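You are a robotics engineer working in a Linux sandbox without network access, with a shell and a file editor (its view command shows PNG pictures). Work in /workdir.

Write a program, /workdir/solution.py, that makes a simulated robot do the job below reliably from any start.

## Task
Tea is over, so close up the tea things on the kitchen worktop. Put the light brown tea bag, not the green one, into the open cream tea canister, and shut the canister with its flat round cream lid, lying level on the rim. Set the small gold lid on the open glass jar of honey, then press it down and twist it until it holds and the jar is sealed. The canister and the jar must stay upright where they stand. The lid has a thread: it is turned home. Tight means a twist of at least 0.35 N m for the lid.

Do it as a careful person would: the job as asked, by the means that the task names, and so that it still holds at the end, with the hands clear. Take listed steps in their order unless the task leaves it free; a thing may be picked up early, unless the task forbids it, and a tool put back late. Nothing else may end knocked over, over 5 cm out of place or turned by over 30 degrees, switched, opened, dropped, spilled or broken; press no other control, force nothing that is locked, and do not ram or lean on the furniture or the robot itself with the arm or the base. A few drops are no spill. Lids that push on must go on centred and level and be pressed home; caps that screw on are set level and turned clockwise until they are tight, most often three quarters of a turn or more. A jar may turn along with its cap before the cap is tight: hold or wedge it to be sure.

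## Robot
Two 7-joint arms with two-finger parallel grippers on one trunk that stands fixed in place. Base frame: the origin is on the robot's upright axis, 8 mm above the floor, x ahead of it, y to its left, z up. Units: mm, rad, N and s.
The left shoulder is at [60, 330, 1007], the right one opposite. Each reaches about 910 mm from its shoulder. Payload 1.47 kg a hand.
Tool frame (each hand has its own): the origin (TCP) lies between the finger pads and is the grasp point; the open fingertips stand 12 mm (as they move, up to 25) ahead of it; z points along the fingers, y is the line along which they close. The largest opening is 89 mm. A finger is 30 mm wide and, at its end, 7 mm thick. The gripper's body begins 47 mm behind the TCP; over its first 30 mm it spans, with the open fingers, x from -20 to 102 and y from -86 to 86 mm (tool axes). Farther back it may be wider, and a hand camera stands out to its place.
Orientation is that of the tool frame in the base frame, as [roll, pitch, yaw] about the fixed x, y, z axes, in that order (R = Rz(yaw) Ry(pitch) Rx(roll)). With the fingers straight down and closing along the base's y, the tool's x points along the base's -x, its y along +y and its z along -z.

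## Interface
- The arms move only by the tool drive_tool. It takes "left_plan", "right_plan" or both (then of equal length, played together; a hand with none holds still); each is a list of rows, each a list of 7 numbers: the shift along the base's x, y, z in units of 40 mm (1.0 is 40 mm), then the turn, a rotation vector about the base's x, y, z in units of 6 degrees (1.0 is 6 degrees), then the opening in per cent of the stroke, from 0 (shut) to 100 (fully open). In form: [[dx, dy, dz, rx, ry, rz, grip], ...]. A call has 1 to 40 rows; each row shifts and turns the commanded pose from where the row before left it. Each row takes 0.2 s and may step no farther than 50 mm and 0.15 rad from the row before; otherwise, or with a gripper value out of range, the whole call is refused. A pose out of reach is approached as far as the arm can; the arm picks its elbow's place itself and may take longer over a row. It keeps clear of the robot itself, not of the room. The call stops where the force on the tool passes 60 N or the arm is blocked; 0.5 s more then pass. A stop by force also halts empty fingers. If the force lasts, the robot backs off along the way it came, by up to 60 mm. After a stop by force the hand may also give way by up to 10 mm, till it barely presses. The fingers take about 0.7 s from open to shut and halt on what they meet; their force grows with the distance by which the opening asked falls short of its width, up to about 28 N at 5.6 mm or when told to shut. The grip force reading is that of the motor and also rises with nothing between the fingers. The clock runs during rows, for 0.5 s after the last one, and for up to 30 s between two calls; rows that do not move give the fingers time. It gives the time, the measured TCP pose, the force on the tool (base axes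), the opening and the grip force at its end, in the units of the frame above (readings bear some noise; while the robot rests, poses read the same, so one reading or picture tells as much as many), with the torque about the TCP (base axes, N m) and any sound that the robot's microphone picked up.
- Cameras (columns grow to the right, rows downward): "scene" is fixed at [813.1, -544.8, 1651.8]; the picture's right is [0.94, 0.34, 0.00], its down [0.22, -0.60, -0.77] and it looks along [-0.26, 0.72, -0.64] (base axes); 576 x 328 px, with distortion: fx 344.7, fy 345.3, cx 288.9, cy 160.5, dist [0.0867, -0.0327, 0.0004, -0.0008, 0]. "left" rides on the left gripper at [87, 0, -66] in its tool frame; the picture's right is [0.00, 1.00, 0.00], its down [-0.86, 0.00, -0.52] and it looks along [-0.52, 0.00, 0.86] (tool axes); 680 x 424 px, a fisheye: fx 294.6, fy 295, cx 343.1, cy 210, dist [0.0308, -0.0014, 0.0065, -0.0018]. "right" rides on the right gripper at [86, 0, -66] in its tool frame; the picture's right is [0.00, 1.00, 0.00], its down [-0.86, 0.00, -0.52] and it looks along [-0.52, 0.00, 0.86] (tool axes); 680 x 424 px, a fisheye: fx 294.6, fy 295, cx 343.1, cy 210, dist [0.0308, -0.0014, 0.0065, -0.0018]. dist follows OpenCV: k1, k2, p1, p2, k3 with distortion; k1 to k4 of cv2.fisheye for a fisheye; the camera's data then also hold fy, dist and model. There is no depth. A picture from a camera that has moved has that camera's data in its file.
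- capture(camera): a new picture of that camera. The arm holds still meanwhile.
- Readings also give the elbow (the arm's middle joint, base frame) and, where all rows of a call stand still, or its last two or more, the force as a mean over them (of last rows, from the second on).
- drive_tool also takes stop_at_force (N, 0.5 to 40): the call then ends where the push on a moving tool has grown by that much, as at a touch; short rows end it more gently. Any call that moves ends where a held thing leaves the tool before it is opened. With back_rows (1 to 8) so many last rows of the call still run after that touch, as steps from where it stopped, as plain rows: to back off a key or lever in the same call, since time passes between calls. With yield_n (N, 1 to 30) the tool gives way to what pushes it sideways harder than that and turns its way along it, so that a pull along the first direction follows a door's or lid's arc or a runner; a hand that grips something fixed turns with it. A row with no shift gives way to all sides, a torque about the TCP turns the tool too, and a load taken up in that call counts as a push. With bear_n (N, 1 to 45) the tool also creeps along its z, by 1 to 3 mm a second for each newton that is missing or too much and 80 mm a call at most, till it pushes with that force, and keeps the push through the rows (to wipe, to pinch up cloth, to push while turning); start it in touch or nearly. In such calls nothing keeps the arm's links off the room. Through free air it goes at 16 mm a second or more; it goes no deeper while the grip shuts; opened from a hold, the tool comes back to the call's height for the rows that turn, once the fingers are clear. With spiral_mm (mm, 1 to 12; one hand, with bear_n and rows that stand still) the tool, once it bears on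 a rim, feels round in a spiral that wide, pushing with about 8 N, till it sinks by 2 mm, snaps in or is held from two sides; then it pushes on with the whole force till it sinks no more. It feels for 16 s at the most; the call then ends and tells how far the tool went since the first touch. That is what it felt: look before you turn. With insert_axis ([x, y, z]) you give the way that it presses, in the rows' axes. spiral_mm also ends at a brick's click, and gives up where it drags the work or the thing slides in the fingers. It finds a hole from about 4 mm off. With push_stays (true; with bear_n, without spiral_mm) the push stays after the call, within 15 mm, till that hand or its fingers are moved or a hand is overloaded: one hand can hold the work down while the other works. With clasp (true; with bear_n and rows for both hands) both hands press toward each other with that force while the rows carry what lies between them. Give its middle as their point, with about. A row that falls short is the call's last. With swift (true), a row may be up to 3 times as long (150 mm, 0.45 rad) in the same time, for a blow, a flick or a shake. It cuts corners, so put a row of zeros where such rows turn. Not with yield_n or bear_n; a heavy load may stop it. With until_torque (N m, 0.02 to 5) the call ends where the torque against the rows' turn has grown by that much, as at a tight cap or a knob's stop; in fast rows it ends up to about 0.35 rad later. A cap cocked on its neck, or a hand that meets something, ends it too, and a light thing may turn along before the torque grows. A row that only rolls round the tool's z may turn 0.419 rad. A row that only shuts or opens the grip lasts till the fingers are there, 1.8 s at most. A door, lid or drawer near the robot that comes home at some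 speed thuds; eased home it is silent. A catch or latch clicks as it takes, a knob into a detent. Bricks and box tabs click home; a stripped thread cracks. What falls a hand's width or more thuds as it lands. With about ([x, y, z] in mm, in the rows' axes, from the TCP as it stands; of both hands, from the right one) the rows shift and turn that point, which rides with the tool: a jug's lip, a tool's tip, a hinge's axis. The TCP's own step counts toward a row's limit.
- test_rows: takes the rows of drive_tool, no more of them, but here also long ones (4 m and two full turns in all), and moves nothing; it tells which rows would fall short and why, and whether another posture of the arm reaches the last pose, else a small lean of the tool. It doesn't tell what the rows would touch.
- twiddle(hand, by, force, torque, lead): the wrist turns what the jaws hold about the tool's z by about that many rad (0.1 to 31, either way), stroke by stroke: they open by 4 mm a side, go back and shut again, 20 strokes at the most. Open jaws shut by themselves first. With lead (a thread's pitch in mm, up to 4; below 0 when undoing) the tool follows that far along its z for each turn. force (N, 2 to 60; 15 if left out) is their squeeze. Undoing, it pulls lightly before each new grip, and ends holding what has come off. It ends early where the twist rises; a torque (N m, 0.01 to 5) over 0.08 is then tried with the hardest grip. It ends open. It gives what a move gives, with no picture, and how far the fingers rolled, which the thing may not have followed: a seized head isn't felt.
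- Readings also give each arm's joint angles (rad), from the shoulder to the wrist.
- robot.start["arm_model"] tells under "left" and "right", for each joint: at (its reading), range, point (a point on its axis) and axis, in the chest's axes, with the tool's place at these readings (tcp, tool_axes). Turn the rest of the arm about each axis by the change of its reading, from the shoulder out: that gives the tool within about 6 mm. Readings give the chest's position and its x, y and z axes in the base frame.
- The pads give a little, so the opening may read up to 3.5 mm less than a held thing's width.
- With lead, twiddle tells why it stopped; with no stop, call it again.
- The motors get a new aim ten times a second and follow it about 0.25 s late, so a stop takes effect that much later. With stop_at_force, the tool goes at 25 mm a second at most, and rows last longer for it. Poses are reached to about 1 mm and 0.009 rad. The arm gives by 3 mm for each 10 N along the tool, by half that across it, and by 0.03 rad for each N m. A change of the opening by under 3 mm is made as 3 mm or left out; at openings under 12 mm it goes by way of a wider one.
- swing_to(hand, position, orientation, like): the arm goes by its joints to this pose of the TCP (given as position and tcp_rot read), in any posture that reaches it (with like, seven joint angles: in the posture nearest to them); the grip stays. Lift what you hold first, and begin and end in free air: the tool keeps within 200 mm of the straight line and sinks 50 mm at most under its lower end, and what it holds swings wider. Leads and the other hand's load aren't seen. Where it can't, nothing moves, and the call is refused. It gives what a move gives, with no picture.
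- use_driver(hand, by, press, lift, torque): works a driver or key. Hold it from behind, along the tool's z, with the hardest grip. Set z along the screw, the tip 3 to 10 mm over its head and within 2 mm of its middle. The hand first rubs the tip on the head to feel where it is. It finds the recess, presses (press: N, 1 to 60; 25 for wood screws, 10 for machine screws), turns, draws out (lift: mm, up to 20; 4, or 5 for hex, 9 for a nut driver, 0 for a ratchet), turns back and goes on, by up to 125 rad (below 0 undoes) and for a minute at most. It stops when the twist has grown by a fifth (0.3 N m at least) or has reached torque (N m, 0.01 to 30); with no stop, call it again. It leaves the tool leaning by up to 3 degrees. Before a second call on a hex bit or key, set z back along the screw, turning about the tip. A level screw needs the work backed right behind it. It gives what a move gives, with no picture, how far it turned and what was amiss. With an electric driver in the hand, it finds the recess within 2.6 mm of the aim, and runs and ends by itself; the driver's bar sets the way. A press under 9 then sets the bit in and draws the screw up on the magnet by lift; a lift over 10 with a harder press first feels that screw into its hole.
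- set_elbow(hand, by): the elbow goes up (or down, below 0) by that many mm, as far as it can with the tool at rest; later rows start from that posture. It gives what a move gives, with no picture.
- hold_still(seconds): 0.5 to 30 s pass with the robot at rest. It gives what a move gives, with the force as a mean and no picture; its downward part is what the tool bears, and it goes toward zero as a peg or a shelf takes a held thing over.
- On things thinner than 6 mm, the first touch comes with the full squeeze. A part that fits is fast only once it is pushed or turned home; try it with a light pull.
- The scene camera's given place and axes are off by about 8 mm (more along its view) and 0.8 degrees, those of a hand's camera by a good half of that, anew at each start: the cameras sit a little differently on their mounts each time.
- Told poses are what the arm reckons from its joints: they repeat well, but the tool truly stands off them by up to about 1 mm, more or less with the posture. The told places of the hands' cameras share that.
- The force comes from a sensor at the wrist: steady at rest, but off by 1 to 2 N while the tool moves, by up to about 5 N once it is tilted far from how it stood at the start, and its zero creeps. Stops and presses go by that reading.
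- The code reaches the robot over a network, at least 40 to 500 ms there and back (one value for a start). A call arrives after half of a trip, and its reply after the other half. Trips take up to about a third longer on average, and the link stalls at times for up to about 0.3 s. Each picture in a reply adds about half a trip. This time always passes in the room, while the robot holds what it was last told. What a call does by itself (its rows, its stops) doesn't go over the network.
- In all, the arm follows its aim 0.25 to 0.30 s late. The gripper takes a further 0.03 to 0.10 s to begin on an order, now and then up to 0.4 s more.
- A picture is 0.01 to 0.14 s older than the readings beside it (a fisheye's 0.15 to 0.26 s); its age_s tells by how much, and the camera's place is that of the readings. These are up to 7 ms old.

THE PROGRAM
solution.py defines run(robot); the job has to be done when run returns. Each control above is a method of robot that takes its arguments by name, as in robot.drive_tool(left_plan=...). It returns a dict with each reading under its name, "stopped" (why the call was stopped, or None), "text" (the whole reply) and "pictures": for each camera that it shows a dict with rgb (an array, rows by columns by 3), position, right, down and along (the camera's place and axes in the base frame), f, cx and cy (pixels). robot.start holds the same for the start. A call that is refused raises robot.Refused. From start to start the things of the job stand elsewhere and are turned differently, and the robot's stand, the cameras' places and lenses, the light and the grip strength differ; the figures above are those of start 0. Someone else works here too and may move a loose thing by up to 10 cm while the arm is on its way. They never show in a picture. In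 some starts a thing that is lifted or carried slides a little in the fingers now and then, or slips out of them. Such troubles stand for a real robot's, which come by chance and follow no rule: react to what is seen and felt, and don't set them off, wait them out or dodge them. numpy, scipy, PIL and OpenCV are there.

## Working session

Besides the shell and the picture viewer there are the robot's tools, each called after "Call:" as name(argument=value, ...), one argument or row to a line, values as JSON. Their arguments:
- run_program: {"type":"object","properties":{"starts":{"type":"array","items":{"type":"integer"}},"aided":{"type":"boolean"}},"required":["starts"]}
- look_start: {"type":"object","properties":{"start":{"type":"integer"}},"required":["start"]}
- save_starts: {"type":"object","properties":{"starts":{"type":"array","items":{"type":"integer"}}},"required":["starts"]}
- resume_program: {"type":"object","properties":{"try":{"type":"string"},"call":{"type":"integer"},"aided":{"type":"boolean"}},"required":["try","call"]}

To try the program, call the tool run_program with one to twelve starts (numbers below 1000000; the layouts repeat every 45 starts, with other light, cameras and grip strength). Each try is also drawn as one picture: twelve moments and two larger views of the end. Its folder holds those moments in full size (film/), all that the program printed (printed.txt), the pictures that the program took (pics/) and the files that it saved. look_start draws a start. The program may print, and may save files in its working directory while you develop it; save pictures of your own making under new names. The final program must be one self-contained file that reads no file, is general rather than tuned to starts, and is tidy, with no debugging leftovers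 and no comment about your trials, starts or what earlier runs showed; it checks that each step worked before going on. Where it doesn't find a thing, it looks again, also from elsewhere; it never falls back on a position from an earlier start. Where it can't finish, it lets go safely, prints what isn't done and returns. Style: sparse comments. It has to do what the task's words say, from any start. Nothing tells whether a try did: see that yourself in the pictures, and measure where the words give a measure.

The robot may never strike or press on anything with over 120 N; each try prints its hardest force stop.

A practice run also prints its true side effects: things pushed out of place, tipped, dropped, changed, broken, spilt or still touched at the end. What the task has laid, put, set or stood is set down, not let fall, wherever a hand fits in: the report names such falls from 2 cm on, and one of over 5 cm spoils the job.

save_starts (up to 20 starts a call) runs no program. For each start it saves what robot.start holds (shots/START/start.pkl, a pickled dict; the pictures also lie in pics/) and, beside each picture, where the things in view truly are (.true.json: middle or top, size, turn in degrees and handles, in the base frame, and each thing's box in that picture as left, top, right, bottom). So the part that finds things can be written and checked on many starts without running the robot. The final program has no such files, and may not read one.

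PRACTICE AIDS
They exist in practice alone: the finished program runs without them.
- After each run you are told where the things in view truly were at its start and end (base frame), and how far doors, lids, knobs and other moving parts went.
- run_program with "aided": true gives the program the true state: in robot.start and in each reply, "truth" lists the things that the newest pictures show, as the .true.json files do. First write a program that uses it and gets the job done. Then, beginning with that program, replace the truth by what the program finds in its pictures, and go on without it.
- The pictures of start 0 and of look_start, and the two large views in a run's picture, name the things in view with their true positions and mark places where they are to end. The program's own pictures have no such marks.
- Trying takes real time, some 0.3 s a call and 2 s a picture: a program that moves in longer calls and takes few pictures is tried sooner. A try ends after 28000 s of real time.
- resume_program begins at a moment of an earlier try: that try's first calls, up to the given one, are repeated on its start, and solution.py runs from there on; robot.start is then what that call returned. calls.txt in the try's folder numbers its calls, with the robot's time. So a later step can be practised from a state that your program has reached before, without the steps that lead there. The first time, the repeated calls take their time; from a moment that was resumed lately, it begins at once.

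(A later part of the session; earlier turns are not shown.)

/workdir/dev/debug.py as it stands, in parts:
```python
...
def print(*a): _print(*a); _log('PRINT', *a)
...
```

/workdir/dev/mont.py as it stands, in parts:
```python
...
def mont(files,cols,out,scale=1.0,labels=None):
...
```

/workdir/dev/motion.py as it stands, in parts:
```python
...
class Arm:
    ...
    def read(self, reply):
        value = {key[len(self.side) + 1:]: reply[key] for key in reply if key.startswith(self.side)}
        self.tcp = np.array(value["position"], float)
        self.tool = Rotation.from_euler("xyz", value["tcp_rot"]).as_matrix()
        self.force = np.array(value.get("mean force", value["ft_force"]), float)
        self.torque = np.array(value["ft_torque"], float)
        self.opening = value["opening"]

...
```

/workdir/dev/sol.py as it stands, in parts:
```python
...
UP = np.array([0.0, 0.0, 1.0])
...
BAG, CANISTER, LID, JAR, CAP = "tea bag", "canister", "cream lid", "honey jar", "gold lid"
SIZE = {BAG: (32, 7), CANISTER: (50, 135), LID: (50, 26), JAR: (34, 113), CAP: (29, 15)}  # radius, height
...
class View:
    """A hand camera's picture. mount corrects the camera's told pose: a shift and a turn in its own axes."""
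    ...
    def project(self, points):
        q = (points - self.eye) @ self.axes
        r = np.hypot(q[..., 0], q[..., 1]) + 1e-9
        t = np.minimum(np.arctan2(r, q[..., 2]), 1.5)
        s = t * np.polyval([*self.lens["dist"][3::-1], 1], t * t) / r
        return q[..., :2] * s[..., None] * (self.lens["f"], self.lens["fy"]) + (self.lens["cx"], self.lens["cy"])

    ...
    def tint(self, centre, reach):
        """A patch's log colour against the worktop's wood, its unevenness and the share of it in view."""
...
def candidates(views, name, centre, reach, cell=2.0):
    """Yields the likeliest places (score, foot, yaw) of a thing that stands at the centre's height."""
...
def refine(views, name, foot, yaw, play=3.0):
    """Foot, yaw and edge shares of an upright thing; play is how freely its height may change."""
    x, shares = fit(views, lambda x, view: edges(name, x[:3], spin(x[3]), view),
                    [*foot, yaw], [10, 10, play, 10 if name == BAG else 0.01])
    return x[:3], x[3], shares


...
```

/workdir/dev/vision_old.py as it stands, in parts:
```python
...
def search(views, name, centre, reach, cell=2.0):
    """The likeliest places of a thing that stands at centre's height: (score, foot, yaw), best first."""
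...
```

```bash
cd /workdir; cat dev/job.py
```

```text
# ---------------------------------------------------------------- the job

TIGHT, AIMED_TWIST = 0.35, 0.46  # N m
LID_SEAT, CAP_SEAT = 127, 101  # height of a lid's foot over its vessel's when it is home
LID_PITCH, LID_DROOP = 36.5, 13


def pinch_pose(point, heading, lean, opening):
    """The pose whose pads close on the upright through a point, with the fingers' lowest corner at its height."""
    tool, inset = attitude(heading, lean), min(13, 0.45 * lean)
    return point - tool @ (-inset, 0, fingertip(opening)) + (16 - inset) * np.sin(np.radians(lean)) * UP, tool


def flange_pose(point, tool, opening):
    """The pose that has the lower fingertip's pad at a point, for jaws that close up and down."""
    return point - tool @ (0, -np.sign(tool[2, 1]) * opening / 2, fingertip(opening)), tool


class Job:
    def __init__(self, robot):
        self.arms = [Arm(robot, "left"), Arm(robot, "right")]
        self.foot, self.yaw, self.views = {}, {}, {}
        self.level = None

    @property
    def crossing(self):
        return self.level + 200

    def nearest_arm(self, *names):
        return min(self.arms, key=lambda arm: max(apart(self.foot[name], arm.shoulder) for name in names))

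    def withdraw(self, arm):
        arm.travel(*arm.lookout(), self.crossing)

    # ---- finding things

    def find_things(self):
        pairs = []
        for arm in self.arms:
            arm.unfold(15)
            shots = []
            for heading, arm.grip in ((15, 89), (-15, 89), (0, 40)):
                arm.move(*arm.lookout(heading))
                shots.append(arm.shot())
            arm.mount = calibrate(shots)
            pairs.append([View(*shot, arm.mount) for shot in shots[:2]])
        self.level = worktop_height(pairs) + 1
        self.survey([CANISTER, LID, BAG, JAR, CAP], sum(pairs, []))
        self.level = np.median([foot[2] for foot in self.foot.values()])

    def survey(self, names, views):
        """Finds things anywhere in reach, looking from more and more places."""
        for heading, arm in product((0, -40, -20, -65, 35), self.arms[::-1]):
            names = [name for name in names if not (views and self.note(views, name, (600, 0, self.level), 750))]
            if not names:
                return
            arm.travel(*arm.lookout(max(heading, -40) if arm.side == "left" else heading), self.crossing)
            views = views + [arm.look()]
            arm.move(*arm.lookout())
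        raise Trouble("cannot find the " + " and the ".join(names))

    def note(self, views, name, centre, reach):
        """Records where the pictures show a thing. Returns whether they do."""
        if name == BAG and reach > 300:
            if CANISTER not in self.foot or LID not in self.foot:
                return False
            found = [f for f in detect(views, BAG, self.foot[CANISTER], 300) if self.brownness(views, f[1]) > 0.02]
        else:
            found = detect(views, name, np.array(centre, float), reach)
        if name == BAG:
            found.sort(key=lambda f: -self.brownness(views, f[1]) if f[0] > 0.55 else 1)
        if found:
            self.foot[name], self.yaw[name], self.views[name] = *found[0][1:], views
        return bool(found)

    def brownness(self, views, foot):
        """How much redder and darker than the cream lid a tea bag is; the green one is neither."""
        pairs = [(view.tint(foot + 6 * UP, 12), view.tint(self.foot[LID] + 26 * UP, 26)) for view in views]
        bag, lid = max(pairs, key=lambda pair: pair[0][2] * pair[1][2] - pair[0][1] - pair[1][1])
        return (bag[0] - lid[0]) @ (1, -1.3, 0)

    def views_of(self, arm, point, back=45, tool=None):
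        """Two pictures from over a point, the last with the camera right above it."""
        heading, views = arm.heading(point), []
        if tool is None:
            arm.grip = 89
        for aside in (-70, 0):
            tcp = (point + spin(heading) @ (-back, aside, 0)) * FLAT + (self.crossing + 10) * UP
            tools = [attitude(heading, lean) for lean in range(35, 71, 5)] if tool is None else [tool]
            while arm.slack(tcp, tools[-1]) < 10:
                tcp = tcp - 10 * ahead(heading)
            arm.travel(tcp, next(t for t in tools if arm.slack(tcp, t) >= 10), self.crossing)
            views.append(arm.look())
        return views

    def find(self, arm, name, tool=None):
        """Locates a thing from close by. A hand that holds something keeps the given tool axes."""
        for back, reach in ((45, 130), (130, 300), (45, 130), (45, 130)):
            last = self.foot[name] * FLAT + self.level * UP
            if not self.note(self.views_of(arm, last, back, tool), name, last, reach):
                if reach == 300 and tool is None:
                    self.survey([name], [])
            elif tool is not None or reach == 130 and apart(last, self.foot[name]) < 110:
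                return self.foot[name]
        raise Trouble(f"cannot find the {name}")

    def still_there(self, name, view):
        foot, yaw, shares = refine(self.views[name] + [view], name, self.foot[name], self.yaw[name])
        if shares[-1] < 0.8 * LEAST_SHARE[name] or apart(foot, self.foot[name]) > 3:
            return False
        self.foot[name], self.yaw[name] = foot, yaw
        return True

    # ---- choosing and making grips

    def room(self, arm, pose, opening, ignore):
        """The least of a pose's margins: to the things around it and to the end of the arm's reach."""
        spheres = hand_spheres(*pose, opening)
        gaps = [gap_to_tube(spheres, foot, *SIZE[name]) for name, foot in self.foot.items() if name not in ignore]
        return min(arm.slack(*pose), arm.slack(pose[0] * FLAT + self.crossing * UP, pose[1]), *gaps)

    def reach_for(self, arm, name, opening, choose):
        """Brings the open hand just over the pose that choose() gives, starting over if the thing is moved."""
        for _ in range(4):
            self.find(arm, name)
            seen_at, (tcp, tool) = self.foot[name], choose()
            arm.grip = opening
            arm.travel(tcp + 45 * UP, tool, self.crossing)
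            if self.still_there(name, arm.look()):
                tcp = tcp + self.foot[name] - seen_at
                if not arm.drive(tcp + 8 * UP - arm.tcp, step=5, stop_at_force=6):
                    arm.move(tcp + 6 * UP, tool, exact=True)
                    if self.still_there(name, arm.look()):
                        return tcp
        raise Trouble(f"cannot get at the {name}")

    def pick(self, arm, name, opening, squeeze, headings, leans):
        """Takes a flat thing by its sides and lifts it. Returns its foot and axes in the tool frame."""
        def choose():
            own = arm.heading(self.foot[name])
            poses = [(pinch_pose(self.foot[name], h, lean, opening), 0.05 * abs(h - own) + 0.1 * lean)
                     for h in headings() for lean in leans if abs(h - own) < 80]
            return max(poses, key=lambda p: min(self.room(arm, p[0], opening, [name]), 15) - p[1] / 4)[0]

        tcp = self.reach_for(arm, name, opening, choose)
        floor = arm.tcp[2] if arm.touch(9) else tcp[2]
        arm.drive((floor + 2.8 - arm.tcp[2]) * UP)
        foot = self.foot[name] + (floor - tcp[2]) * UP
        arm.jaws(squeeze)
        held = (foot - arm.tcp) @ arm.tool * (1, 0, 1), arm.tool.T @ spin(self.yaw[name])
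        arm.move(arm.tcp + 30 * UP, step=8)
        return held

    def in_hand(self, arm, name, held, view):
        """Where a picture shows the foot of a thing that was picked by its sides."""
        foot, axes = arm.tcp + arm.tool @ held[0], arm.tool @ held[1]
        foot, axes, share = fit_tilted([view], name, foot, axes, foot + 8 * UP, [4, 4, 1, 1, 1])
        if share < 0.5:
            raise Trouble(f"the {name} is not in the hand")
        return foot

    # ---- tea bag

    def put_in_tea_bag(self):
        arm = self.nearest_arm(BAG, CANISTER)
        self.find(arm, CANISTER)
        held = self.pick(arm, BAG, 62, 38, lambda: self.yaw[BAG] + np.arange(-270, 181, 90), range(30, 61, 5))
        for _ in range(3):
            rim = self.foot[CANISTER] + 135 * UP
            poses = [pinch_pose(rim, arm.heading(rim), lean, 40) for lean in range(30, 66, 3)]
            tcp, tool = next((p for p in poses if self.room(arm, p, 48, SIZE) > 8), poses[-1])
            arm.travel(tcp + 35 * UP, tool, self.crossing, step=25)
            if self.still_there(CANISTER, arm.look()):
                break
            self.find(arm, CANISTER, tool)
        else:
            raise Trouble("cannot get over the canister")
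        middle = self.in_hand(arm, BAG, held, arm.look())
        tcp = tcp + (rim - middle) * FLAT
        depth = next(d for d in range(22, -30, -2)
                     if gap_to_tube(hand_spheres(tcp - d * UP, tool, 49), self.foot[CANISTER], 49, 135, 44) > 5)
        arm.move(tcp + 15 * UP)
        arm.drive(tcp - depth * UP - arm.tcp, step=3, stop_at_force=3)
        arm.jaws(49)
        arm.move(tcp + 15 * UP, step=8)
        arm.jaws(70)
        self.find(arm, CANISTER)
        if not holds_something(self.views[CANISTER][-1], self.foot[CANISTER]):
            raise Trouble("the tea bag is not in the canister")
        del self.foot[BAG]

    # ---- cream lid

    def shut_canister(self):
        arm = self.nearest_arm(LID, CANISTER)
        self.lay_lid(arm, self.pinch_lid(arm))
        self.press_lid(arm)
        self.withdraw(arm)

    def pinch_lid(self, arm):
        """The lid is wider than the jaws open, so they take its flange from above and below."""
        def choose():
            foot, own, options = self.foot[LID], arm.heading(self.foot[LID]), []
            for turn, roll in product(range(-70, 71, 10), (-90, 90)):
                way = ahead(own + turn)
                tcp, tool = flange_pose(foot - 60 * way + 5.8 * UP, attitude(own + turn, 90 - LID_PITCH, roll), 28)
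                room = min(*(self.room(arm, (tcp + d * way, tool), 28, [LID]) for d in (0, 30)),
                           apart(foot + 16 * way, self.foot[CANISTER]) - 94)
                options.append((min(room, 15) - 0.03 * abs(turn) - 0.001 * roll, tcp, tool))
            return max(options, key=lambda option: option[0])[1:]

        tcp = self.reach_for(arm, LID, 28, choose)
        way, across = unit(arm.tool[:, 2] * FLAT), (self.foot[LID] - arm.tcp) @ arm.tool[:, 0]
        if not arm.touch(8.5, 2):
            arm.move(tcp + 0.5 * UP, exact=True)
        arm.drive(20 * way, step=3, stop_at_force=12)
        if not 13 < arm.jaws(0) < 24:
            raise Trouble("the jaws missed the cream lid")
        arm.move(arm.tcp + 30 * UP + 9 * way, step=2)
        arm.move(arm.tcp * FLAT + self.crossing * UP, step=15)
        axes = np.c_[way, np.cross(UP, way), UP] @ spin(LID_DROOP, (0, 1, 0))
        foot = axes @ (44, 0, -8) + across * arm.tool[:, 0] - flange_pose(ZERO, arm.tool, arm.opening)[0]
        return self.lid_in_hand(arm, (foot @ arm.tool, arm.tool.T @ axes), arm.look())

    def lid_in_hand(self, arm, held, view):
        """The held lid's foot and axes in the tool frame, from a picture and a guess."""
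        foot, axes = arm.tcp + arm.tool @ held[0], arm.tool @ held[1]
        about, fits = foot + axes @ (-44, 0, 8), []
        for droop, across in product((0, -6, 6), (0, -8, 8)):
            turn = spin(droop, axes[:, 1])
            guess = about + turn @ (foot - about) + across * axes[:, 1]
            fits.append(fit_tilted([view], LID, guess, turn @ axes, about, [0.7, 3, 0.5, 0.5, 3]))
        foot, axes, share = max(fits, key=lambda f: f[2] - 0.004 * np.linalg.norm(f[0] - foot))
        if arm.opening < 10 or share < 0.3:
            raise Trouble("the cream lid is not in the hand")
        return (foot - arm.tcp) @ arm.tool, arm.tool.T @ axes

    def lay_lid(self, arm, held):
        def pose(height):
            heading = arm.heading(self.foot[CANISTER])
            tool = spin(heading) @ spin(3, (0, 1, 0)) @ held[1].T
            return self.foot[CANISTER] + (135 + height) * UP - tool @ held[0], tool

        for _ in range(4):
            arm.travel(*pose(30), self.crossing, step=15, rate=4)
            view = arm.look()
            held = self.lid_in_hand(arm, held, view)
            if not self.still_there(CANISTER, view):
                self.find(arm, CANISTER, arm.tool)
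            elif np.linalg.norm(pose(30)[0] - arm.tcp) < 5:
                break
        arm.move(*pose(8), exact=True, step=5, rate=2)
        arm.touch(18, 3)
        arm.jaws(30)
        arm.drive(4 * arm.tool[:, 1] * np.sign(arm.tool[2, 1]) * 0 - 6 * arm.tool[:, 2], step=2)
        arm.move(arm.tcp - 25 * arm.tool[:, 2], step=5)
        self.foot[LID] = self.foot[CANISTER] + LID_SEAT * UP

    def press_lid(self, arm):
        """Presses the lid home with shut fingers and feels whether it lies level on the rim."""
        seat = self.foot[CANISTER] + LID_SEAT * UP
        if not self.note(self.views_of(arm, seat), LID, seat + 3 * UP, 30):
            raise Trouble("the cream lid is not on the canister")
        top, heading = self.foot[LID] * FLAT + (seat[2] + 26) * UP, arm.heading(seat)
        lean = next((a for a in range(25, 70, 5) if self.room(arm, pinch_pose(top + 30 * ahead(heading), heading, a, 0), 0, SIZE) > 8), 70)
        arm.jaws(0)
        for force in (15, 40):
            heights = []
            for spot, push in ((ZERO, force), *((28 * ahead(heading + a), 10) for a in (180, 60, -60))):
                tcp, tool = pinch_pose(top + spot + 2 * ahead(heading), heading, lean, 0)
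                arm.move(tcp + 16 * UP, tool)
                free = arm.force[2]
                arm.touch(24, 3)
                arm.press(push, free)
                heights.append(arm.tcp[2] - tcp[2])
                arm.move(tcp + 16 * UP, tool)
            print('HEIGHTS', np.round(heights, 1))
            if np.ptp(heights[1:]) < 1.8 and max(heights) < 3:
                return
        raise Trouble("the cream lid does not lie level on the rim")

    # ---- gold lid

    def set_on_gold_lid(self):
        arm = self.nearest_arm(JAR, CAP)
        mouth = self.find(arm, JAR) + 113 * UP
        leans = [a for a in range(20, 61, 4) if self.room(arm, pinch_pose(mouth, arm.heading(mouth), a, 57), 57, SIZE) > 12]
        held = self.pick(arm, CAP, 70, 0, lambda: range(-150, 151, 10), leans or [60])
        if abs(arm.opening - 57) > 4:
            raise Trouble("the jaws missed the gold lid")
        lean = np.degrees(np.arccos(-arm.tool[2, 2]))
        for _ in range(3):
            mouth = self.foot[JAR] + 113 * UP
            heading = arm.heading(mouth)
            tool = attitude(heading, lean)
            arm.travel(mouth + 25 * UP - 65 * ahead(heading) - tool @ held[0], tool, self.crossing - 30, step=25)
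            view = arm.look()
            if self.still_there(JAR, view):
                break
            self.find(arm, JAR, tool)
        else:
            raise Trouble("cannot get over the jar")
        on_rim = arm.tcp + self.foot[JAR] + 113 * UP - self.in_hand(arm, CAP, held, view)
        arm.move(on_rim + 20 * UP, tool, step=20)
        arm.move(on_rim + 5 * UP, tool, exact=True, step=8)
        if not arm.touch(20, 4):
            raise Trouble("the gold lid did not meet the jar")
        if arm.tcp[2] > on_rim[2] - 6:
            arm.drive(rest=2, bear_n=8, spiral_mm=5, insert_axis=[0, 0, -1])
        print('SUNK', on_rim[2] - arm.tcp[2])
        if arm.tcp[2] > on_rim[2] - 5:
            raise Trouble("the gold lid does not go over the jar's neck")
        self.foot[CAP] = self.foot[JAR] + (arm.tcp - on_rim) + 113 * UP
        arm.drive(-2 * UP, -20 * UP, self.foot[CAP], rate=4, until_torque=0.2)
        arm.jaws(70)
        arm.move(arm.tcp + 30 * UP, step=8)
        if not self.note(self.views_of(arm, self.foot[CAP]), CAP, self.foot[CAP], 20):
            raise Trouble("the gold lid is not on the jar")

    def widest_stroke(self, arm, leans, fits):
        """The lean and the headings, from and to, of the longest clockwise stroke on the gold lid."""
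        point, best = self.foot[JAR] + (CAP_SEAT + 3.5) * UP, (-99, None)
        own = arm.heading(point)
        for lean in leans:
            run = []
            for heading in own + np.arange(75, -76, -5):
                pose = pinch_pose(point, heading, lean, 57)
                run = run[-14:] + [heading] if self.room(arm, pose, 68, [JAR, CAP]) > 10 and fits(pose) else []
                if len(run) > 4:
                    merit = run[0] - heading - 0.2 * abs(lean - 15) - 0.1 * abs((run[0] + heading) / 2 - own)
                    best = max(best, (merit, (lean, run[0], heading)), key=lambda b: b[0])
        return best

    def plan_hold(self, arm, other):
        """The other hand's pose on the jar and the stroke that stays clear of it; None if it cannot reach."""
        jar, best = self.foot[JAR], (-99, None)
        for turn, (height, lean) in product(range(-40, 41, 10), ((66, 73), (46, 69))):
            heading = other.heading(jar) + turn
            tcp, tool = jar + height * UP - 10 * ahead(heading), attitude(heading, lean)
            if other.slack(tcp, tool) > 2 and min(self.room(other, (tcp - d * ahead(heading), tool), 89, [JAR, CAP]) for d in (25, 70)) > 15:
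                holder = hand_spheres(tcp, tool, 66)
                merit, stroke = self.widest_stroke(arm, range(5, 76, 10), lambda pose: all(
                    gap_between(hand_spheres(pose[0] + lift * UP, pose[1], 68), holder) > 7 for lift in (0, 25, 50)))
                best = max(best, (merit - 0.2 * abs(turn), stroke and (tcp, tool, stroke)), key=lambda b: b[0])
        return best[1]

    def tighten_gold_lid(self):
        arm = self.nearest_arm(JAR)
        other = self.arms[arm is self.arms[0]]
        self.foot[JAR] = self.foot[CAP] * FLAT + self.foot[JAR] * UP
        plan = self.plan_hold(arm, other)
        print('PLAN', plan and (plan[0] - self.foot[JAR], plan[2]), arm.side, arm.heading(self.foot[JAR]))
        for each in self.arms:
            self.withdraw(each)
        if plan is None:
            twist = self.screw(arm, self.widest_stroke(arm, range(15, 61, 5), lambda pose: True)[1], False)
        else:
            tcp, tool, stroke = plan
            behind = tcp - 65 * unit(tool[:, 2] * FLAT)
            other.grip = 89
            other.travel(behind, tool, self.crossing + 20, step=25)
            try:
                other.drive(tcp - other.tcp, step=5, stop_at_force=6)
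                if abs(other.jaws(0) - 67) > 5:
                    raise Trouble("the other hand missed the jar")
                twist = self.screw(arm, stroke, True)
            finally:
                other.jaws(89)
                other.move(behind, tool, step=15)
                self.withdraw(other)
        if twist < TIGHT:
            raise Trouble(f"the gold lid took only {twist:.2f} N m")

    def screw(self, arm, stroke, held):
        """Turns the gold lid home stroke by stroke and returns the twist that it took.

        If the jar is not held, the fingertips bear on the lid's top, which also wedges the jar against the worktop.
        """
        lean, start, end = stroke
        axis, wide = self.foot[JAR] + (CAP_SEAT + (3.5 if held else 24)) * UP, 68 if held else 44
        arm.grip = wide
        arm.travel(*pinch_pose(axis + 35 * UP, start, lean, 57), self.crossing + 50, step=25)
        foot, _, shares = refine([arm.look()], CAP, self.foot[CAP], 0, 0.5)
        if shares[0] > 0.5 and apart(foot, axis) < 6:
            axis = foot * FLAT + axis * UP
        twist = 0
        for _ in range(int(900 / (start - end))):
            arm.move(*pinch_pose(axis, start, lean, 57), exact=True, step=8)
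            free = arm.force[2], arm.twist(axis)
            if held:
                arm.jaws(0)
            else:
                arm.touch(15, 4)
            arm.press(7 if held else 50, free[0])
            left = start - end
            before = arm.tool
            if arm.drive(turn=-left * UP, about=axis, rate=3.5, rest=2, until_torque=0.2):
                left += Rotation.from_matrix(arm.tool @ before.T).as_rotvec(degrees=True)[2]
                while left > 0 and twist < AIMED_TWIST:
                    arm.drive(turn=-3 * UP, about=axis, rest=2)
                    twist, left = max(twist, arm.twist(axis) - free[1]), left - 3
            print('STROKE', round(twist, 2), round(arm.twist(axis) - free[1], 2), round(left), arm.tcp[2] - self.foot[JAR][2])
            if held:
                arm.jaws(wide)
            tcp, tool = pinch_pose(axis, start, lean, 57)
            arm.move(arm.tcp * FLAT + tcp * UP, exact=True)
            arm.drive(turn=Rotation.from_matrix(tool @ arm.tool.T).as_rotvec(degrees=True) * UP, about=axis)
            if twist >= AIMED_TWIST:
                break
        arm.move(arm.tcp + 50 * UP, step=10)
        arm.travel(*arm.lookout(), self.crossing + 50)
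        return twist


def holds_something(view, foot):
    return True


def run(robot):
    job = Job(robot)
    steps = [job.find_things, job.put_in_tea_bag, job.shut_canister, job.set_on_gold_lid, job.tighten_gold_lid]
    for step in steps:
        try:
            step()
        except (Trouble, robot.Refused) as trouble:
            print('TROUBLE', step.__name__, trouble)
            for arm in job.arms:
                arm.jaws(min(89, arm.opening + 12))
                job.withdraw(arm)
```

```bash
cd /workdir; cat dev/data.py dev/common.py dev/crops.py dev/mont.py; ls runs | tail -12; ls runs/021_start2; cat runs/021_start2/printed.txt
```

```text
import pickle,glob,os,cv2,numpy as np
np.set_printoptions(precision=2,suppress=True,linewidth=200)
N='tea canister lid';B='breakfast tea bag';C='tea canister';J='clover honey jar';G='lid'
RUNS=sorted(glob.glob('/workdir/runs/019_start*')+glob.glob('/workdir/runs/020_start*'),key=lambda s:int(s.split('start')[1]))
def load(run):
    m=pickle.load(open(run+'/meta.pkl','rb'))
    fs=sorted(f for f in glob.glob(run+'/pics/*.png') if not os.path.basename(f).startswith('000'))
    for e,f in zip(m,fs):
        e['cam']['rgb']=cv2.imread(f)[:,:,::-1].copy();e['file']=f
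    return m
def num(run): return int(run.split('start')[1])
def foot(e,n):
    t=e['truth'][n];return np.array(t['centre'][:2]+[t['foot_top_z'][0]])
import sys,pickle,time,os
from data import *
from vision import *
from mont import mont
from crops import crop
NAME={B:BAG,C:CANISTER,N:LID,J:JAR,G:CAP}
M=pickle.load(open('mounts2.pkl','rb')) if os.path.exists('mounts2.pkl') else {}
def views(r):
    m=load(r);sh=lambda e:(e['cam'],e['p'],e['R'],e['opening'])
    for s in 'left','right':
        if (num(r),s) not in M:M[num(r),s]=calibrate([sh(e) for e in m if e['side']==s][:2])
    return m,[View(*sh(e),M[num(r),e['side']]) for e in m]
import sys,pickle
from data import *
from v0 import *
from mont import mont
M=pickle.load(open('mounts.pkl','rb'))
def crop(v,P,mm,size,curves=()):
    u=v.project(np.array(P,float));half=mm*295/np.linalg.norm(P-v.eye);S=size/2/half
    A=np.array([[S,0,size/2-u[0]*S],[0,S,size/2-u[1]*S]])
    im=cv2.warpAffine(v.lens['rgb'][:,:,::-1],A,(size,size),flags=cv2.INTER_CUBIC)
    for cu in curves:
        for x,y in v.project(cu)@A[:,:2].T+A[:,2]: cv2.circle(im,(int(round(x)),int(round(y))),1,(255,128,0),-1)
    return im
if __name__=='__main__':
  n=eval(sys.argv[1]);mm=float(sys.argv[2]);ims=[];lab=[]
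  for r in RUNS[::int(sys.argv[3])]:
    m=load(r);c=np.array(m[-1]['truth'][n]['centre'])
    vs=[(e['tag'],View(e['cam'],e['p'],e['R'],e['opening'],M[num(r),e['side']])) for e in m]
    ov=sorted([v for t,v in vs if len(t)==1],key=lambda v:np.linalg.norm(v.eye-c))[:2]
    for v in ov+[v for t,v in vs if t==n]: ims.append(crop(v,c,mm,180));lab.append(num(r))
  mont(ims,9,'/workdir/pics/'+sys.argv[4],1,lab)
import sys,cv2,numpy as np
def mont(files,cols,out,scale=1.0,labels=None):
    ims=[cv2.imread(f) if isinstance(f,str) else f for f in files]
    ims=[cv2.resize(i,None,fx=scale,fy=scale,interpolation=cv2.INTER_CUBIC if scale>1 else cv2.INTER_AREA) for i in ims]
    h=max(i.shape[0] for i in ims);w=max(i.shape[1] for i in ims)
    rows=(len(ims)+cols-1)//cols
    M=np.zeros((rows*h,cols*w,3),np.uint8)
    for k,i in enumerate(ims):
        i=i.copy()
        if labels: cv2.putText(i,str(labels[k]),(4,16),0,0.55,(0,255,0),2)
        M[k//cols*h:k//cols*h+i.shape[0],k%cols*w:k%cols*w+i.shape[1]]=i
    cv2.imwrite(out,M)
if __name__=='__main__':
    mont(sys.argv[4:],int(sys.argv[2]),sys.argv[1],float(sys.argv[3]),[f[-28:] for f in sys.argv[4:]])
020_start23
020_start27
020_start31
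020_start33
020_start34
020_start37
020_start40
020_start44
021_start0
021_start19
021_start2
021_start6
calls.txt
film
film.png
log.txt
meta.pkl
pics
printed.txt
solution.py
TROUBLE put_in_tea_bag the tea bag is not in the hand
HEIGHTS [5.2 1.8 6.7 8.2]
HEIGHTS [5.5 2.  7.  8.3]
TROUBLE shut_canister the cream lid does not lie level on the rim
SUNK 1.270969311862018
TROUBLE set_on_gold_lid the gold lid does not go over the jar's neck
PLAN (array([-6.1, -8. , 66. ]), (75, np.float64(-56.5863819961631), np.float64(-76.5863819961631))) left -36.5863819961631
TROUBLE tighten_gold_lid the other hand missed the jar
```

```bash
cd /workdir; grep -n "" runs/021_start19/log.txt | sed -e 's/ q \[[^]]*\]//' | cut -c1-330 | sed -n 60,125p
```

```text
60:l move<travel<views_of<find<reach_for<pinch_lid<sh p [ 578.2  255.9 1121. ] d [-109.9   45.8    0.3] F [-0.1 -0.1  0.2] Tz 0.03 op 88.4 
61:SHOT 16 tea bag:[730.0, 202.0, 918.0]/-11.0/0 canister:[731.0, 202.0, 978.0]/4.0/0 cream lid:[623.0, 325.0, 923.0]/4.0/0 honey jar:[586.0, -181.0, 967.0]/-117.0/0 gold lid:[681.0, -243.0, 918.0]/4.0/0
62:l move<travel<views_of<find<reach_for<pinch_lid<sh p [ 578.3  325.7 1121.5] d [ 0.1 69.8  0.5] F [ 0.1 -0.1  0.3] Tz 0.03 op 88.4 
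63:SHOT 17 tea bag:[730.0, 202.0, 918.0]/-11.0/0 canister:[731.0, 202.0, 978.0]/4.0/0 cream lid:[623.0, 325.0, 923.0]/4.0/0 honey jar:[586.0, -181.0, 967.0]/-117.0/0 gold lid:[681.0, -243.0, 918.0]/4.0/0
64:NOTE cream lid True [623.9 324.9 911.1] err [ 0.9 -0.1  1.1]
65:l move<travel<reach_for<pinch_lid<shut_canister<ru p [ 553.7  325.3 1110.5] d [-24.6  -0.4 -11. ] F [ 0.1 -0.1  0.3] Tz 0.03 op 28.3 
66:l move<travel<reach_for<pinch_lid<shut_canister<ru p [552.5 325.9 987.7] d [  -1.2    0.6 -122.8] F [-0.1 -0.3  0.5] Tz 0.05 op 28.3 
67:SHOT 18 tea bag:[730.0, 202.0, 918.0]/-11.0/0 canister:[731.0, 202.0, 978.0]/4.0/0 cream lid:[623.0, 325.0, 923.0]/4.0/0 honey jar:[586.0, -181.0, 967.0]/-117.0/0 gold lid:[681.0, -243.0, 918.0]/4.0/0
68:STILL cream lid True ['0.88', '0.85', '0.97'] err [ 0.6 -0.1  0. ]
69:l reach_for<pinch_lid<shut_canister<run<run p [552.7 326.2 949.2] d [  0.2   0.3 -38.5] F [0.3 0.1 0.8] Tz 0.01 op 28.3 
70:l move<reach_for<pinch_lid<shut_canister<run<run p [552.2 325.  947.6] d [-0.5 -1.2 -1.6] F [0.1 0.  0.7] Tz 0.02 op 28.3 
71:SHOT 19 tea bag:[730.0, 202.0, 918.0]/-11.0/0 canister:[731.0, 202.0, 978.0]/4.0/0 cream lid:[623.0, 325.0, 923.0]/4.0/0 honey jar:[586.0, -181.0, 967.0]/-117.0/0 gold lid:[681.0, -243.0, 918.0]/4.0/0
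72:STILL cream lid True ['0.88', '0.85', '0.80'] err [0.8 0.1 0. ]
73:l touch<pinch_lid<shut_canister<run<run p [552.6 325.1 942.9] d [ 0.4  0.1 -4.7] F [0.1 0.  0.7] Tz 0.03 op 28.3 ): the force on the tool changed by as muc
74:l pinch_lid<shut_canister<run<run p [572.  325.1 943.1] d [19.4  0.   0.2] F [-0.1  0.3  0.3] Tz 0.01 op 28.3 
75:l jaws<pinch_lid<shut_canister<run<run p [572.9 325.  944.1] d [ 0.9 -0.1  1. ] F [-0.   0.2  1.5] Tz 0.04 op 22.1 
76:l move<pinch_lid<shut_canister<run<run p [582.1 325.1 973.4] d [ 9.2  0.1 29.3] F [ 0.1 -0.2 -0.5] Tz 0.03 op 19.2 
77:l move<pinch_lid<shut_canister<run<run p [ 581.9  324.8 1111.4] d [ -0.2  -0.3 138. ] F [ 0.1 -0.2 -0.5] Tz 0.03 op 18.7 
78:SHOT 20 tea bag:[730.0, 202.0, 918.0]/-11.0/0 canister:[731.0, 202.0, 978.0]/4.0/0 cream lid:[640.0, 324.0, 1080.0]/4.0/19 honey jar:[586.0, -181.0, 967.0]/-117.0/0 gold lid:[681.0, -243.0, 918.0]/4.0/0
79:HELD lid [ 0.9 -3.2 69. ] from [ 0.9  1.  68.1] share 0.85 tilt 18.8 19 err [-0.5  1.1 -0. ]
80:l move<travel<lay_lid<shut_canister<run<run p [ 668.7  213.3 1103.8] d [  86.8 -111.5   -7.6] F [ 0.5 -0.1 -0.5] Tz 0.03 op 18.7 
81:SHOT 21 tea bag:[730.0, 202.0, 918.0]/-11.0/0 canister:[731.0, 202.0, 978.0]/4.0/0 cream lid:[732.0, 202.0, 1089.0]/-6.0/4 honey jar:[586.0, -181.0, 967.0]/-117.0/0 gold lid:[681.0, -243.0, 918.0]/4.0/0
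82:HELD lid [ 0.3 -3.8 68.8] from [ 0.9 -3.2 69. ] share 0.96 tilt 3.4 4 err [-0.6  0.1 -0.2]
83:STILL canister True ['0.75', '0.68', '0.38'] err [ 0.6  0.1 -0.3]
84:l move<lay_lid<shut_canister<run<run p [ 670.3  213.3 1080.4] d [  1.6   0.  -23.4] F [0.1 0.  0. ] Tz 0.03 op 18.7 
85:l move<lay_lid<shut_canister<run<run p [ 669.3  214.2 1080.9] d [-1.   0.9  0.5] F [ 0.2  0.1 -0.5] Tz -0.01 op 18.7 
86:l touch<lay_lid<shut_canister<run<run p [ 669.8  214.  1069.1] d [  0.5  -0.2 -11.8] F [-0.3  0.   1.6] Tz 0.02 op 18.7 ): the force on the tool changed by as muc
87:l jaws<lay_lid<shut_canister<run<run p [ 669.8  213.9 1069.5] d [ 0.  -0.1  0.4] F [ 0.3 -0.3  2.2] Tz 0.04 op 29.9 
88:l lay_lid<shut_canister<run<run p [ 664.   214.8 1072.4] d [-5.8  0.9  2.9] F [ 0.2 -0.3  2.2] Tz 0.04 op 29.9 
89:l move<lay_lid<shut_canister<run<run p [ 640.8  219.6 1080. ] d [-23.2   4.8   7.6] F [-0.1 -0.1  0.6] Tz 0.04 op 29.9 
90:l move<travel<views_of<press_lid<shut_canister<run p [ 640.6  219.9 1111. ] d [-0.2  0.3 31. ] F [ 0.1 -0.3  0.5] Tz 0.05 op 88.4 
91:l move<travel<views_of<press_lid<shut_canister<run p [ 674.7  141.5 1121. ] d [ 34.1 -78.4  10. ] F [0.2 0.1 0.4] Tz 0.00 op 88.4 
92:SHOT 22 tea bag:[715.0, 204.0, 918.0]/-12.0/0 canister:[716.0, 204.0, 978.0]/3.0/0 cream lid:[717.0, 204.0, 1055.0]/-8.0/3 honey jar:[586.0, -181.0, 967.0]/-117.0/0 gold lid:[681.0, -243.0, 918.0]/4.0/0
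93:l move<travel<views_of<press_lid<shut_canister<run p [ 686.6  210.8 1121.1] d [11.9 69.3  0.1] F [ 0.4 -0.2  0.6] Tz 0.01 op 88.4 
94:SHOT 23 tea bag:[715.0, 204.0, 918.0]/-12.0/0 canister:[716.0, 204.0, 978.0]/3.0/0 cream lid:[717.0, 204.0, 1055.0]/-8.0/3 honey jar:[586.0, -181.0, 967.0]/-117.0/0 gold lid:[681.0, -243.0, 918.0]/4.0/0
95:NOTE cream lid True [ 717.1  204.5 1042.3] err [0.1 0.5 0.3]
96:l jaws<press_lid<shut_canister<run<run p [ 686.7  210.6 1121.1] d [ 0.1 -0.2  0. ] F [ 0.2 -0.3  0.7] Tz 0.03 op 0.0 
97:l move<press_lid<shut_canister<run<run p [ 719.8  204.4 1107.2] d [ 33.1  -6.2 -13.9] F [-0.1  0.1  0.4] Tz 0.01 op 0.0 
98:l touch<press_lid<shut_canister<run<run p [ 719.   203.8 1096.5] d [ -0.8  -0.6 -10.7] F [-0.2 -0.1  0.8] Tz 0.02 op 0.0 ): the force on the tool changed by as muc
99:l press<press_lid<shut_canister<run<run p [ 718.8  204.  1095.7] d [-0.2  0.2 -0.8] F [-0.7 -0.3  5.6] Tz 0.03 op 0.0 
100:l press<press_lid<shut_canister<run<run p [ 719.   204.2 1094.5] d [ 0.2  0.2 -1.2] F [-0.9 -0.2  8.2] Tz 0.02 op 0.0 
101:l press<press_lid<shut_canister<run<run p [ 719.5  204.6 1093.7] d [ 0.5  0.4 -0.8] F [-1.6 -0.2 10.4] Tz 0.01 op 0.0 
102:l press<press_lid<shut_canister<run<run p [ 719.6  204.7 1093.4] d [ 0.1  0.1 -0.3] F [-0.6  0.3 12.6] Tz 0.01 op 0.0 
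103:l move<press_lid<shut_canister<run<run p [ 719.3  203.7 1096. ] d [-0.3 -1.   2.6] F [-0.1  0.1  0.7] Tz 0.00 op 0.0 
104:l move<press_lid<shut_canister<run<run p [ 719.2  203.4 1108.3] d [-0.1 -0.3 12.3] F [0.1 0.1 0.5] Tz 0.00 op 0.0 
105:l move<press_lid<shut_canister<run<run p [ 691.4  209.8 1106.9] d [-27.8   6.4  -1.4] F [ 0.  -0.3  0.4] Tz 0.02 op 0.0 
106:l touch<press_lid<shut_canister<run<run p [ 691.8  209.7 1092.6] d [  0.4  -0.1 -14.3] F [-0.1  0.   1.4] Tz 0.02 op 0.0 ): the force on the tool changed by as muc
107:l press<press_lid<shut_canister<run<run p [ 691.8  209.8 1092.5] d [ 0.   0.1 -0.1] F [-0.5 -0.1  5.5] Tz 0.01 op 0.0 
108:l press<press_lid<shut_canister<run<run p [ 691.8  209.8 1092.5] d [0. 0. 0.] F [-0.4 -0.1  6.8] Tz 0.01 op 0.0 
109:l press<press_lid<shut_canister<run<run p [ 691.9  209.8 1092.5] d [0.1 0.  0. ] F [-1.  -0.1  8.9] Tz 0.02 op 0.0 
110:l move<press_lid<shut_canister<run<run p [ 691.6  209.2 1100.3] d [-0.3 -0.6  7.8] F [0.3 0.  0.3] Tz 0.01 op 0.0 
111:l move<press_lid<shut_canister<run<run p [ 691.6  209.5 1107.8] d [0.  0.3 7.5] F [ 0.1 -0.1  0.3] Tz 0.02 op 0.0 
112:l move<press_lid<shut_canister<run<run p [ 737.8  224.9 1107.4] d [46.2 15.4 -0.4] F [ 0.  -0.2  0.8] Tz 0.02 op 0.0 
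113:l touch<press_lid<shut_canister<run<run p [ 737.2  225.3 1094.5] d [ -0.6   0.4 -12.9] F [-0.4  0.2  1.1] Tz 0.00 op 0.0 ): the force on the tool changed by as muc
114:l press<press_lid<shut_canister<run<run p [ 737.2  225.3 1094.5] d [0. 0. 0.] F [-0.2 -0.3  5.3] Tz 0.02 op 0.0 
115:l press<press_lid<shut_canister<run<run p [ 737.2  225.5 1093.7] d [ 0.   0.2 -0.8] F [-0.4 -0.3  7.1] Tz 0.04 op 0.0 
116:l press<press_lid<shut_canister<run<run p [ 737.5  225.5 1092.9] d [ 0.3  0.  -0.8] F [ 0.1 -0.3  7.4] Tz 0.04 op 0.0 
117:l press<press_lid<shut_canister<run<run p [ 737.5  225.4 1092.6] d [ 0.  -0.1 -0.3] F [0.9 0.1 7.8] Tz 0.03 op 0.0 
118:l press<press_lid<shut_canister<run<run p [ 737.5  225.4 1092.5] d [ 0.   0.  -0.1] F [0.6 0.1 8.9] Tz 0.03 op 0.0 
119:l move<press_lid<shut_canister<run<run p [ 737.6  225.  1098.8] d [ 0.1 -0.4  6.3] F [ 0.1 -0.3  0.7] Tz 0.03 op 0.0 
120:l move<press_lid<shut_canister<run<run p [ 737.2  225.2 1107.8] d [-0.4  0.2  9. ] F [ 0.1 -0.1  0.4] Tz 0.01 op 0.0 
121:l move<press_lid<shut_canister<run<run p [ 728.7  177.5 1107.6] d [ -8.5 -47.7  -0.2] F [ 0.4 -0.1  0.6] Tz 0.01 op 0.0 
122:l touch<press_lid<shut_canister<run<run p [ 728.6  177.8 1093.1] d [ -0.1   0.3 -14.5] F [0.2 0.1 1.1] Tz -0.01 op 0.0 ): the force on the tool changed by as muc
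123:l press<press_lid<shut_canister<run<run p [ 728.7  177.8 1093. ] d [ 0.1  0.  -0.1] F [-0.2 -0.2  5.1] Tz 0.00 op 0.0 
124:l press<press_lid<shut_canister<run<run p [ 728.8  177.7 1092.2] d [ 0.1 -0.1 -0.8] F [-0.4 -0.5  6.4] Tz 0.03 op 0.0 
125:l press<press_lid<shut_canister<run<run p [ 728.8  177.6 1091.9] d [ 0.  -0.1 -0.3] F [-0.3 -0.4  8. ] Tz 0.03 op 0.0 
```

```bash
cd /workdir; cat > dev/lg.py <<'EOF'
import sys,re
# usage: lg.py run pattern [things]  -- prints the log lines whose call chain matches, with shots between them
run,pat=sys.argv[1],sys.argv[2]
L=open(f'/workdir/runs/{run}/log.txt').read().split('\n')
idx=[i for i,l in enumerate(L) if re.search(pat,l)]
a,b=idx[0]-int(sys.argv[3]) if len(sys.argv)>3 else idx[0],idx[-1]+(int(sys.argv[4]) if len(sys.argv)>4 else 0)
last={}
for i,l in enumerate(L):
    if l.startswith('SHOT'):
        d=dict(re.findall(r'([a-z][a-z ]+):(\[[^]]*\]/\S+)',l))
        l='SHOT '+l.split()[1]+' '+' '.join(f'{k}:{v}' for k,v in d.items() if last.get(k)!=v).replace('.0','').replace(', ',',');last=d
    if a<=i<=b:
        l=re.sub(r' q \[[^]]*\]','',l);l=re.sub(r'^([lr] \w+(<\w+)?)\S*',r'\1',l);l=re.sub(r'\s+',' ',l).replace('[ ','[').replace(' ]',']').replace('): the force on the tool changed by as muc','TOUCH')
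        print(i,l)
EOF
python3 dev/lg.py 021_start2 lay_lid 2 6; echo; python3 dev/lg.py 021_start6 lay_lid 2 6 | tail -14; echo;  python3 dev/lg.py 021_start0 lay_lid 2 6 | tail -14
```

```text
80 SHOT 21 tea bag:[724,289,921]/3/0 canister:[804,267,985]/2/0 cream lid:[711,393,1088]/0/16
81 HELD lid [-0.6 -2.1 68.3] from [0.1 1.1 68.1] share 0.81 tilt 16.5 16 err [-2.2 2.3 0.8]
82 l move<travel p [737.5 274.4 1109.5] d [85.9 -115.7 -9.] F [-0.7 -0.2 -0.9] Tz 0.03 op 18.1 
83 SHOT 22 cream lid:[801,265,1094]/-10/3
84 HELD lid [-2.4 -2.1 68.] from [-0.6 -2.1 68.3] share 0.87 tilt 3.4 3 err [-1.4 1.9 -0.1]
85 STILL canister False ['0.89', '0.80', '0.20'] err [-5. 1.7 -0.9]
86 l move<travel p [748.3 201.9 1127.9] d [10.8 -72.5 18.4] F [-0.2 0.2 -1.4] Tz -0.02 op 18.1 
87 SHOT 23 cream lid:[812,193,1113]/-10/3
88 l move<travel p [753.7 273.8 1127.7] d [5.4 71.9 -0.2] F [-0.8 -0.1 -1.7] Tz 0.01 op 18.1 
89 SHOT 24 cream lid:[818,266,1112]/-10/3
90 NOTE canister True [805.6 268.2 916.4] err [1.6 1.2 -1.1]
91 l move<travel p [744.3 275.6 1109.4] d [-9.4 1.8 -18.3] F [-0.4 0.5 -0.7] Tz -0.06 op 18.1 
92 SHOT 25 cream lid:[809,267,1094]/-10/3
93 HELD lid [-1.2 -2.2 68.1] from [-2.4 -2.1 68.] share 0.83 tilt 3.2 3 err [-2.3 2.5 0.]
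94 STILL canister True ['0.64', '0.61', '0.41'] err [1.5 1.2 -1.]
95 l move<lay_lid p [744.3 274.2 1087.7] d [0. -1.4 -21.7] F [-0.3 0.2 -1.1] Tz -0.02 op 18.1 
96 l touch<lay_lid p [743.6 273.3 1075.] d [-0.7 -0.9 -12.7] F [-0.4 0.4 1.2] Tz -0.02 op 17.2 TOUCH
97 l jaws<lay_lid p [743.5 273.3 1075.4] d [-0.1 0. 0.4] F [-0.4 0.1 1.9] Tz -0.06 op 29.6 
98 l lay_lid<shut_canister p [738.1 274.4 1078.] d [-5.4 1.1 2.6] F [-0.3 0.2 1.4] Tz -0.03 op 29.6 
99 l move<lay_lid p [715.3 276.2 1086.9] d [-22.8 1.8 8.9] F [-0.3 0.2 -0.3] Tz -0.03 op 29.6 
100 l move<travel p [714.8 276.3 1117.6] d [-0.5 0.1 30.7] F [-0.1 0.2 -0.3] Tz -0.03 op 88.8 
101 l move<travel p [755.3 201.9 1127.] d [40.5 -74.4 9.4] F [-0.3 0.2 -0.2] Tz -0.02 op 88.8 
102 SHOT 26 tea bag:[718,290,921]/-1/0 canister:[787,267,985]/2/0 cream lid:[791,266,1062]/-9/8
103 l move<travel p [760.5 272. 1128.] d [5.2 70.1 1.] F [-0.1 0.2 -0.3] Tz -0.02 op 88.8 
104 SHOT 27 
105 NOTE cream lid True [792.2 266.6 1048.5] err [1.2 0.6 -0.5]

110 STILL canister True ['0.77', '0.61', '0.39'] err [0.7 1.4 0.2]
111 l move<lay_lid p [711.5 174.4 1096.8] d [-3. -4.3 -22.8] F [0.1 -1.5 1.] Tz 0.17 op 19.6 
112 l move<lay_lid p [713.2 174.5 1097.4] d [1.7 0.1 0.6] F [0. -1.3 1.] Tz 0.14 op 19.6 
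113 l move<lay_lid p [712.1 174.6 1097.] d [-1.1 0.1 -0.4] F [0. -1.4 1.2] Tz 0.17 op 19.6 
114 l touch<lay_lid p [712.2 174.2 1085.7] d [0.1 -0.4 -11.3] F [0.3 -1.4 2.8] Tz 0.16 op 19.6 TOUCH
115 l jaws<lay_lid p [712.2 174.2 1085.8] d [0. 0. 0.1] F [0.1 -1.4 2.] Tz 0.15 op 29.6 
116 l lay_lid<shut_canister p [707.2 174.9 1088.3] d [-5. 0.7 2.5] F [0.1 -1.5 1.7] Tz 0.17 op 29.6 
117 l move<lay_lid p [685.6 180.1 1098.6] d [-21.6 5.2 10.3] F [-0.1 -1.8 1.4] Tz 0.21 op 29.6 
118 l move<travel p [684.7 179.6 1125.] d [-0.9 -0.5 26.4] F [-0.1 -1.4 1.8] Tz 0.15 op 88.8 
119 l move<travel p [712.4 105.1 1134.4] d [27.7 -74.5 9.4] F [0.5 -1. 1.] Tz 0.05 op 88.8 
120 SHOT 31 tea bag:[773,159,932]/-14/0 cream lid:[773,159,1070]/-4/3
121 l move<travel p [729.1 171.7 1134.9] d [16.7 66.6 0.5] F [0.4 -1.1 0.9] Tz 0.08 op 88.8 
122 SHOT 32 
123 NOTE cream lid True [772.6 159.3 1056.7] err [-0.4 0.3 -0.3]

113 SHOT 31 cream lid:[810,300,1085]/-3/3
114 HELD lid [0.6 8.9 64.7] from [0.1 8.7 64.9] share 0.75 tilt 2.7 3 err [0.1 2.4 -0.1]
115 STILL canister True ['0.85', '0.77', '0.32'] err [0.4 1.5 0.1]
116 l move<lay_lid p [752.3 303. 1083.] d [-1.2 -1. -22.6] F [0. -0.1 -0.7] Tz 0.01 op 22.4 
117 l touch<lay_lid p [752.4 302.6 1072.8] d [0.1 -0.4 -10.2] F [-0.1 0.2 0.5] Tz 0.01 op 22.4 TOUCH
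118 l jaws<lay_lid p [752.4 302.6 1072.8] d [0. 0. 0.] F [-0. 0.2 -0.1] Tz -0.04 op 30.4 
119 l lay_lid<shut_canister p [747.6 302.4 1077.2] d [-4.8 -0.2 4.4] F [-0.1 -0.4 -0.8] Tz 0.03 op 30.4 
120 l move<lay_lid p [727.9 304.1 1092.1] d [-19.7 1.7 14.9] F [-0.4 -0.1 -0.5] Tz 0.00 op 30.4 
121 l move<travel p [728.7 303. 1106.9] d [0.8 -1.1 14.8] F [-0.1 0.1 -0.5] Tz -0.02 op 89.0 
122 l move<travel p [760.8 233.6 1117.1] d [32.1 -69.4 10.2] F [-0.1 -0.3 -0.3] Tz 0.02 op 89.0 
123 SHOT 32 cream lid:[809,299,1051]/-3/4
124 l move<travel p [763.4 303.6 1117.1] d [2.6 70. 0.] F [0.3 0. -0.3] Tz -0.01 op 89.0 
125 SHOT 33 
126 NOTE cream lid True [809.4 299.5 1037.8] err [0.4 0.5 -0.2]
```

```bash
cd /workdir/dev; cat > c2.py <<'EOF'
import sys,pickle,glob,cv2,numpy as np
import data
from sol import *
from mont import mont
np.set_printoptions(precision=2,suppress=True,linewidth=200)
TN={BAG:data.B,CANISTER:data.C,LID:data.N,JAR:data.J,CAP:data.G}
def load(run):
    m=data.load(run if run.startswith('/') else '/workdir/runs/'+run)
    for i,e in enumerate(m): e['i']=i;e['run']=run.split('/')[-1]
    return m
def view(e): return View(e['cam'],e['p'],e['R'],e['opening'],e['mount'])
def true(e,n): return np.array(e['truth'][TN[n]]['centre'],float)-SIZE[n][1]/2*UP
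def crop(v,P,mm,size,curves=()):
    u=v.project(np.array(P,float));half=mm*295/np.linalg.norm(P-v.eye);S=size/2/half
    A=np.array([[S,0,size/2-u[0]*S],[0,S,size/2-u[1]*S]])
    im=cv2.warpAffine(v.lens['rgb'][:,:,::-1],A,(size,size),flags=cv2.INTER_CUBIC)
    for k,cu in enumerate(curves):
        for x,y in v.project(cu)@A[:,:2].T+A[:,2]: cv2.circle(im,(int(round(x)),int(round(y))),1,[(255,128,0),(0,0,255),(0,255,0)][k%3],-1)
    return im
def runs(*pats): return [r for p in pats for r in sorted(glob.glob('/workdir/runs/'+p+'*'),key=lambda s:(s.split('_start')[0],int(s.split('start')[1].split('_')[0])))]
EOF
cat > t.py <<'EOF'
from c2 import *
ims=[];lab=[]
for r in runs('021'):
    m=load(r)
    print(r,[(e['i'],e['tag'][5:30]) for e in m if 'put_in' in e['tag'] and 'reach' not in e['tag']])
    es=[e for e in m if e['tag'].startswith('look<put_in')]
    ims.append(es[-1]['cam']['rgb'][:,:,::-1]);lab.append(r[-7:])
    if r.endswith('t2'): 
        ims.append(m[es[0]['i']-1]['cam']['rgb'][:,:,::-1]);lab.append('pick');continue
    e=m[es[-1]['i']+2];v=view(e)
    ims.append(crop(v,true(e,CANISTER)+135*UP,70,424));lab.append(r[-7:])
    f=true(e,CANISTER);vs=[view(m[e['i']-1]),v]
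    print([(round(c[0],2),c[1]-f) for c in candidates(vs,CANISTER,f,130)][:2],refine(vs,CANISTER,f,0),[x.tint(f+134*UP,26) for x in vs])
mont(ims,4,'/workdir/pics/a1.png',0.7,lab)
EOF
python3 t.py
```

```text
/workdir/runs/021_start0 [(6, 'views_of<find<put_in_tea_'), (7, 'views_of<find<put_in_tea_'), (16, 'put_in_tea_bag<run<run'), (17, 'put_in_tea_bag<run<run'), (18, 'views_of<find<put_in_tea_'), (19, 'views_of<find<put_in_tea_'), (20, 'views_of<find<put_in_tea_'), (21, 'views_of<find<put_in_tea_'), (22, 'views_of<find<put_in_tea_'), (23, 'views_of<find<put_in_tea_'), (24, 'views_of<find<put_in_tea_'), (25, 'views_of<find<put_in_tea_')]
[(np.float64(0.66), array([0., 0., 0.]))] (array([808.47, 300.78, 907.66]), np.float64(-1.904507158453172e-08), array([0.79, 0.64])) [(array([-0.37, -0.16, -0.02], dtype=float32), np.float32(0.16115813), np.float32(1.0)), (array([-0.32, -0.14, -0.04], dtype=float32), np.float32(0.19878581), np.float32(1.0))]
/workdir/runs/021_start2 [(6, 'views_of<find<put_in_tea_'), (7, 'views_of<find<put_in_tea_'), (15, 'put_in_tea_bag<run<run'), (16, 'put_in_tea_bag<run<run')]
/workdir/runs/021_start6 [(6, 'views_of<find<put_in_tea_'), (7, 'views_of<find<put_in_tea_'), (12, 'put_in_tea_bag<run<run'), (13, 'put_in_tea_bag<run<run'), (14, 'views_of<find<put_in_tea_'), (15, 'views_of<find<put_in_tea_'), (16, 'views_of<find<put_in_tea_'), (17, 'views_of<find<put_in_tea_'), (18, 'views_of<find<put_in_tea_'), (19, 'views_of<find<put_in_tea_'), (20, 'views_of<find<put_in_tea_'), (21, 'views_of<find<put_in_tea_')]
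[(np.float64(0.66), array([0., 0., 0.]))] (array([772.64, 160.06, 924.21]), np.float64(-1.0531684872989706e-08), array([0.84, 0.69])) [(array([-0.37, -0.13,  0.02], dtype=float32), np.float32(0.12804095), np.float32(0.99408287)), (array([-0.32, -0.11, -0.02], dtype=float32), np.float32(0.22165442), np.float32(1.0))]
/workdir/runs/021_start19 [(6, 'views_of<find<put_in_tea_'), (7, 'views_of<find<put_in_tea_'), (12, 'put_in_tea_bag<run<run'), (13, 'put_in_tea_bag<run<run'), (14, 'views_of<find<put_in_tea_'), (15, 'views_of<find<put_in_tea_')]
[(np.float64(0.71), array([0., 0., 0.]))] (array([731.58, 201.94, 910.47]), np.float64(-2.1149943529857393e-08), array([0.77, 0.73])) [(array([-0.33, -0.15,  0.07], dtype=float32), np.float32(0.11065138), np.float32(1.0)), (array([-0.27, -0.09,  0.09], dtype=float32), np.float32(0.17386894), np.float32(1.0))]
```

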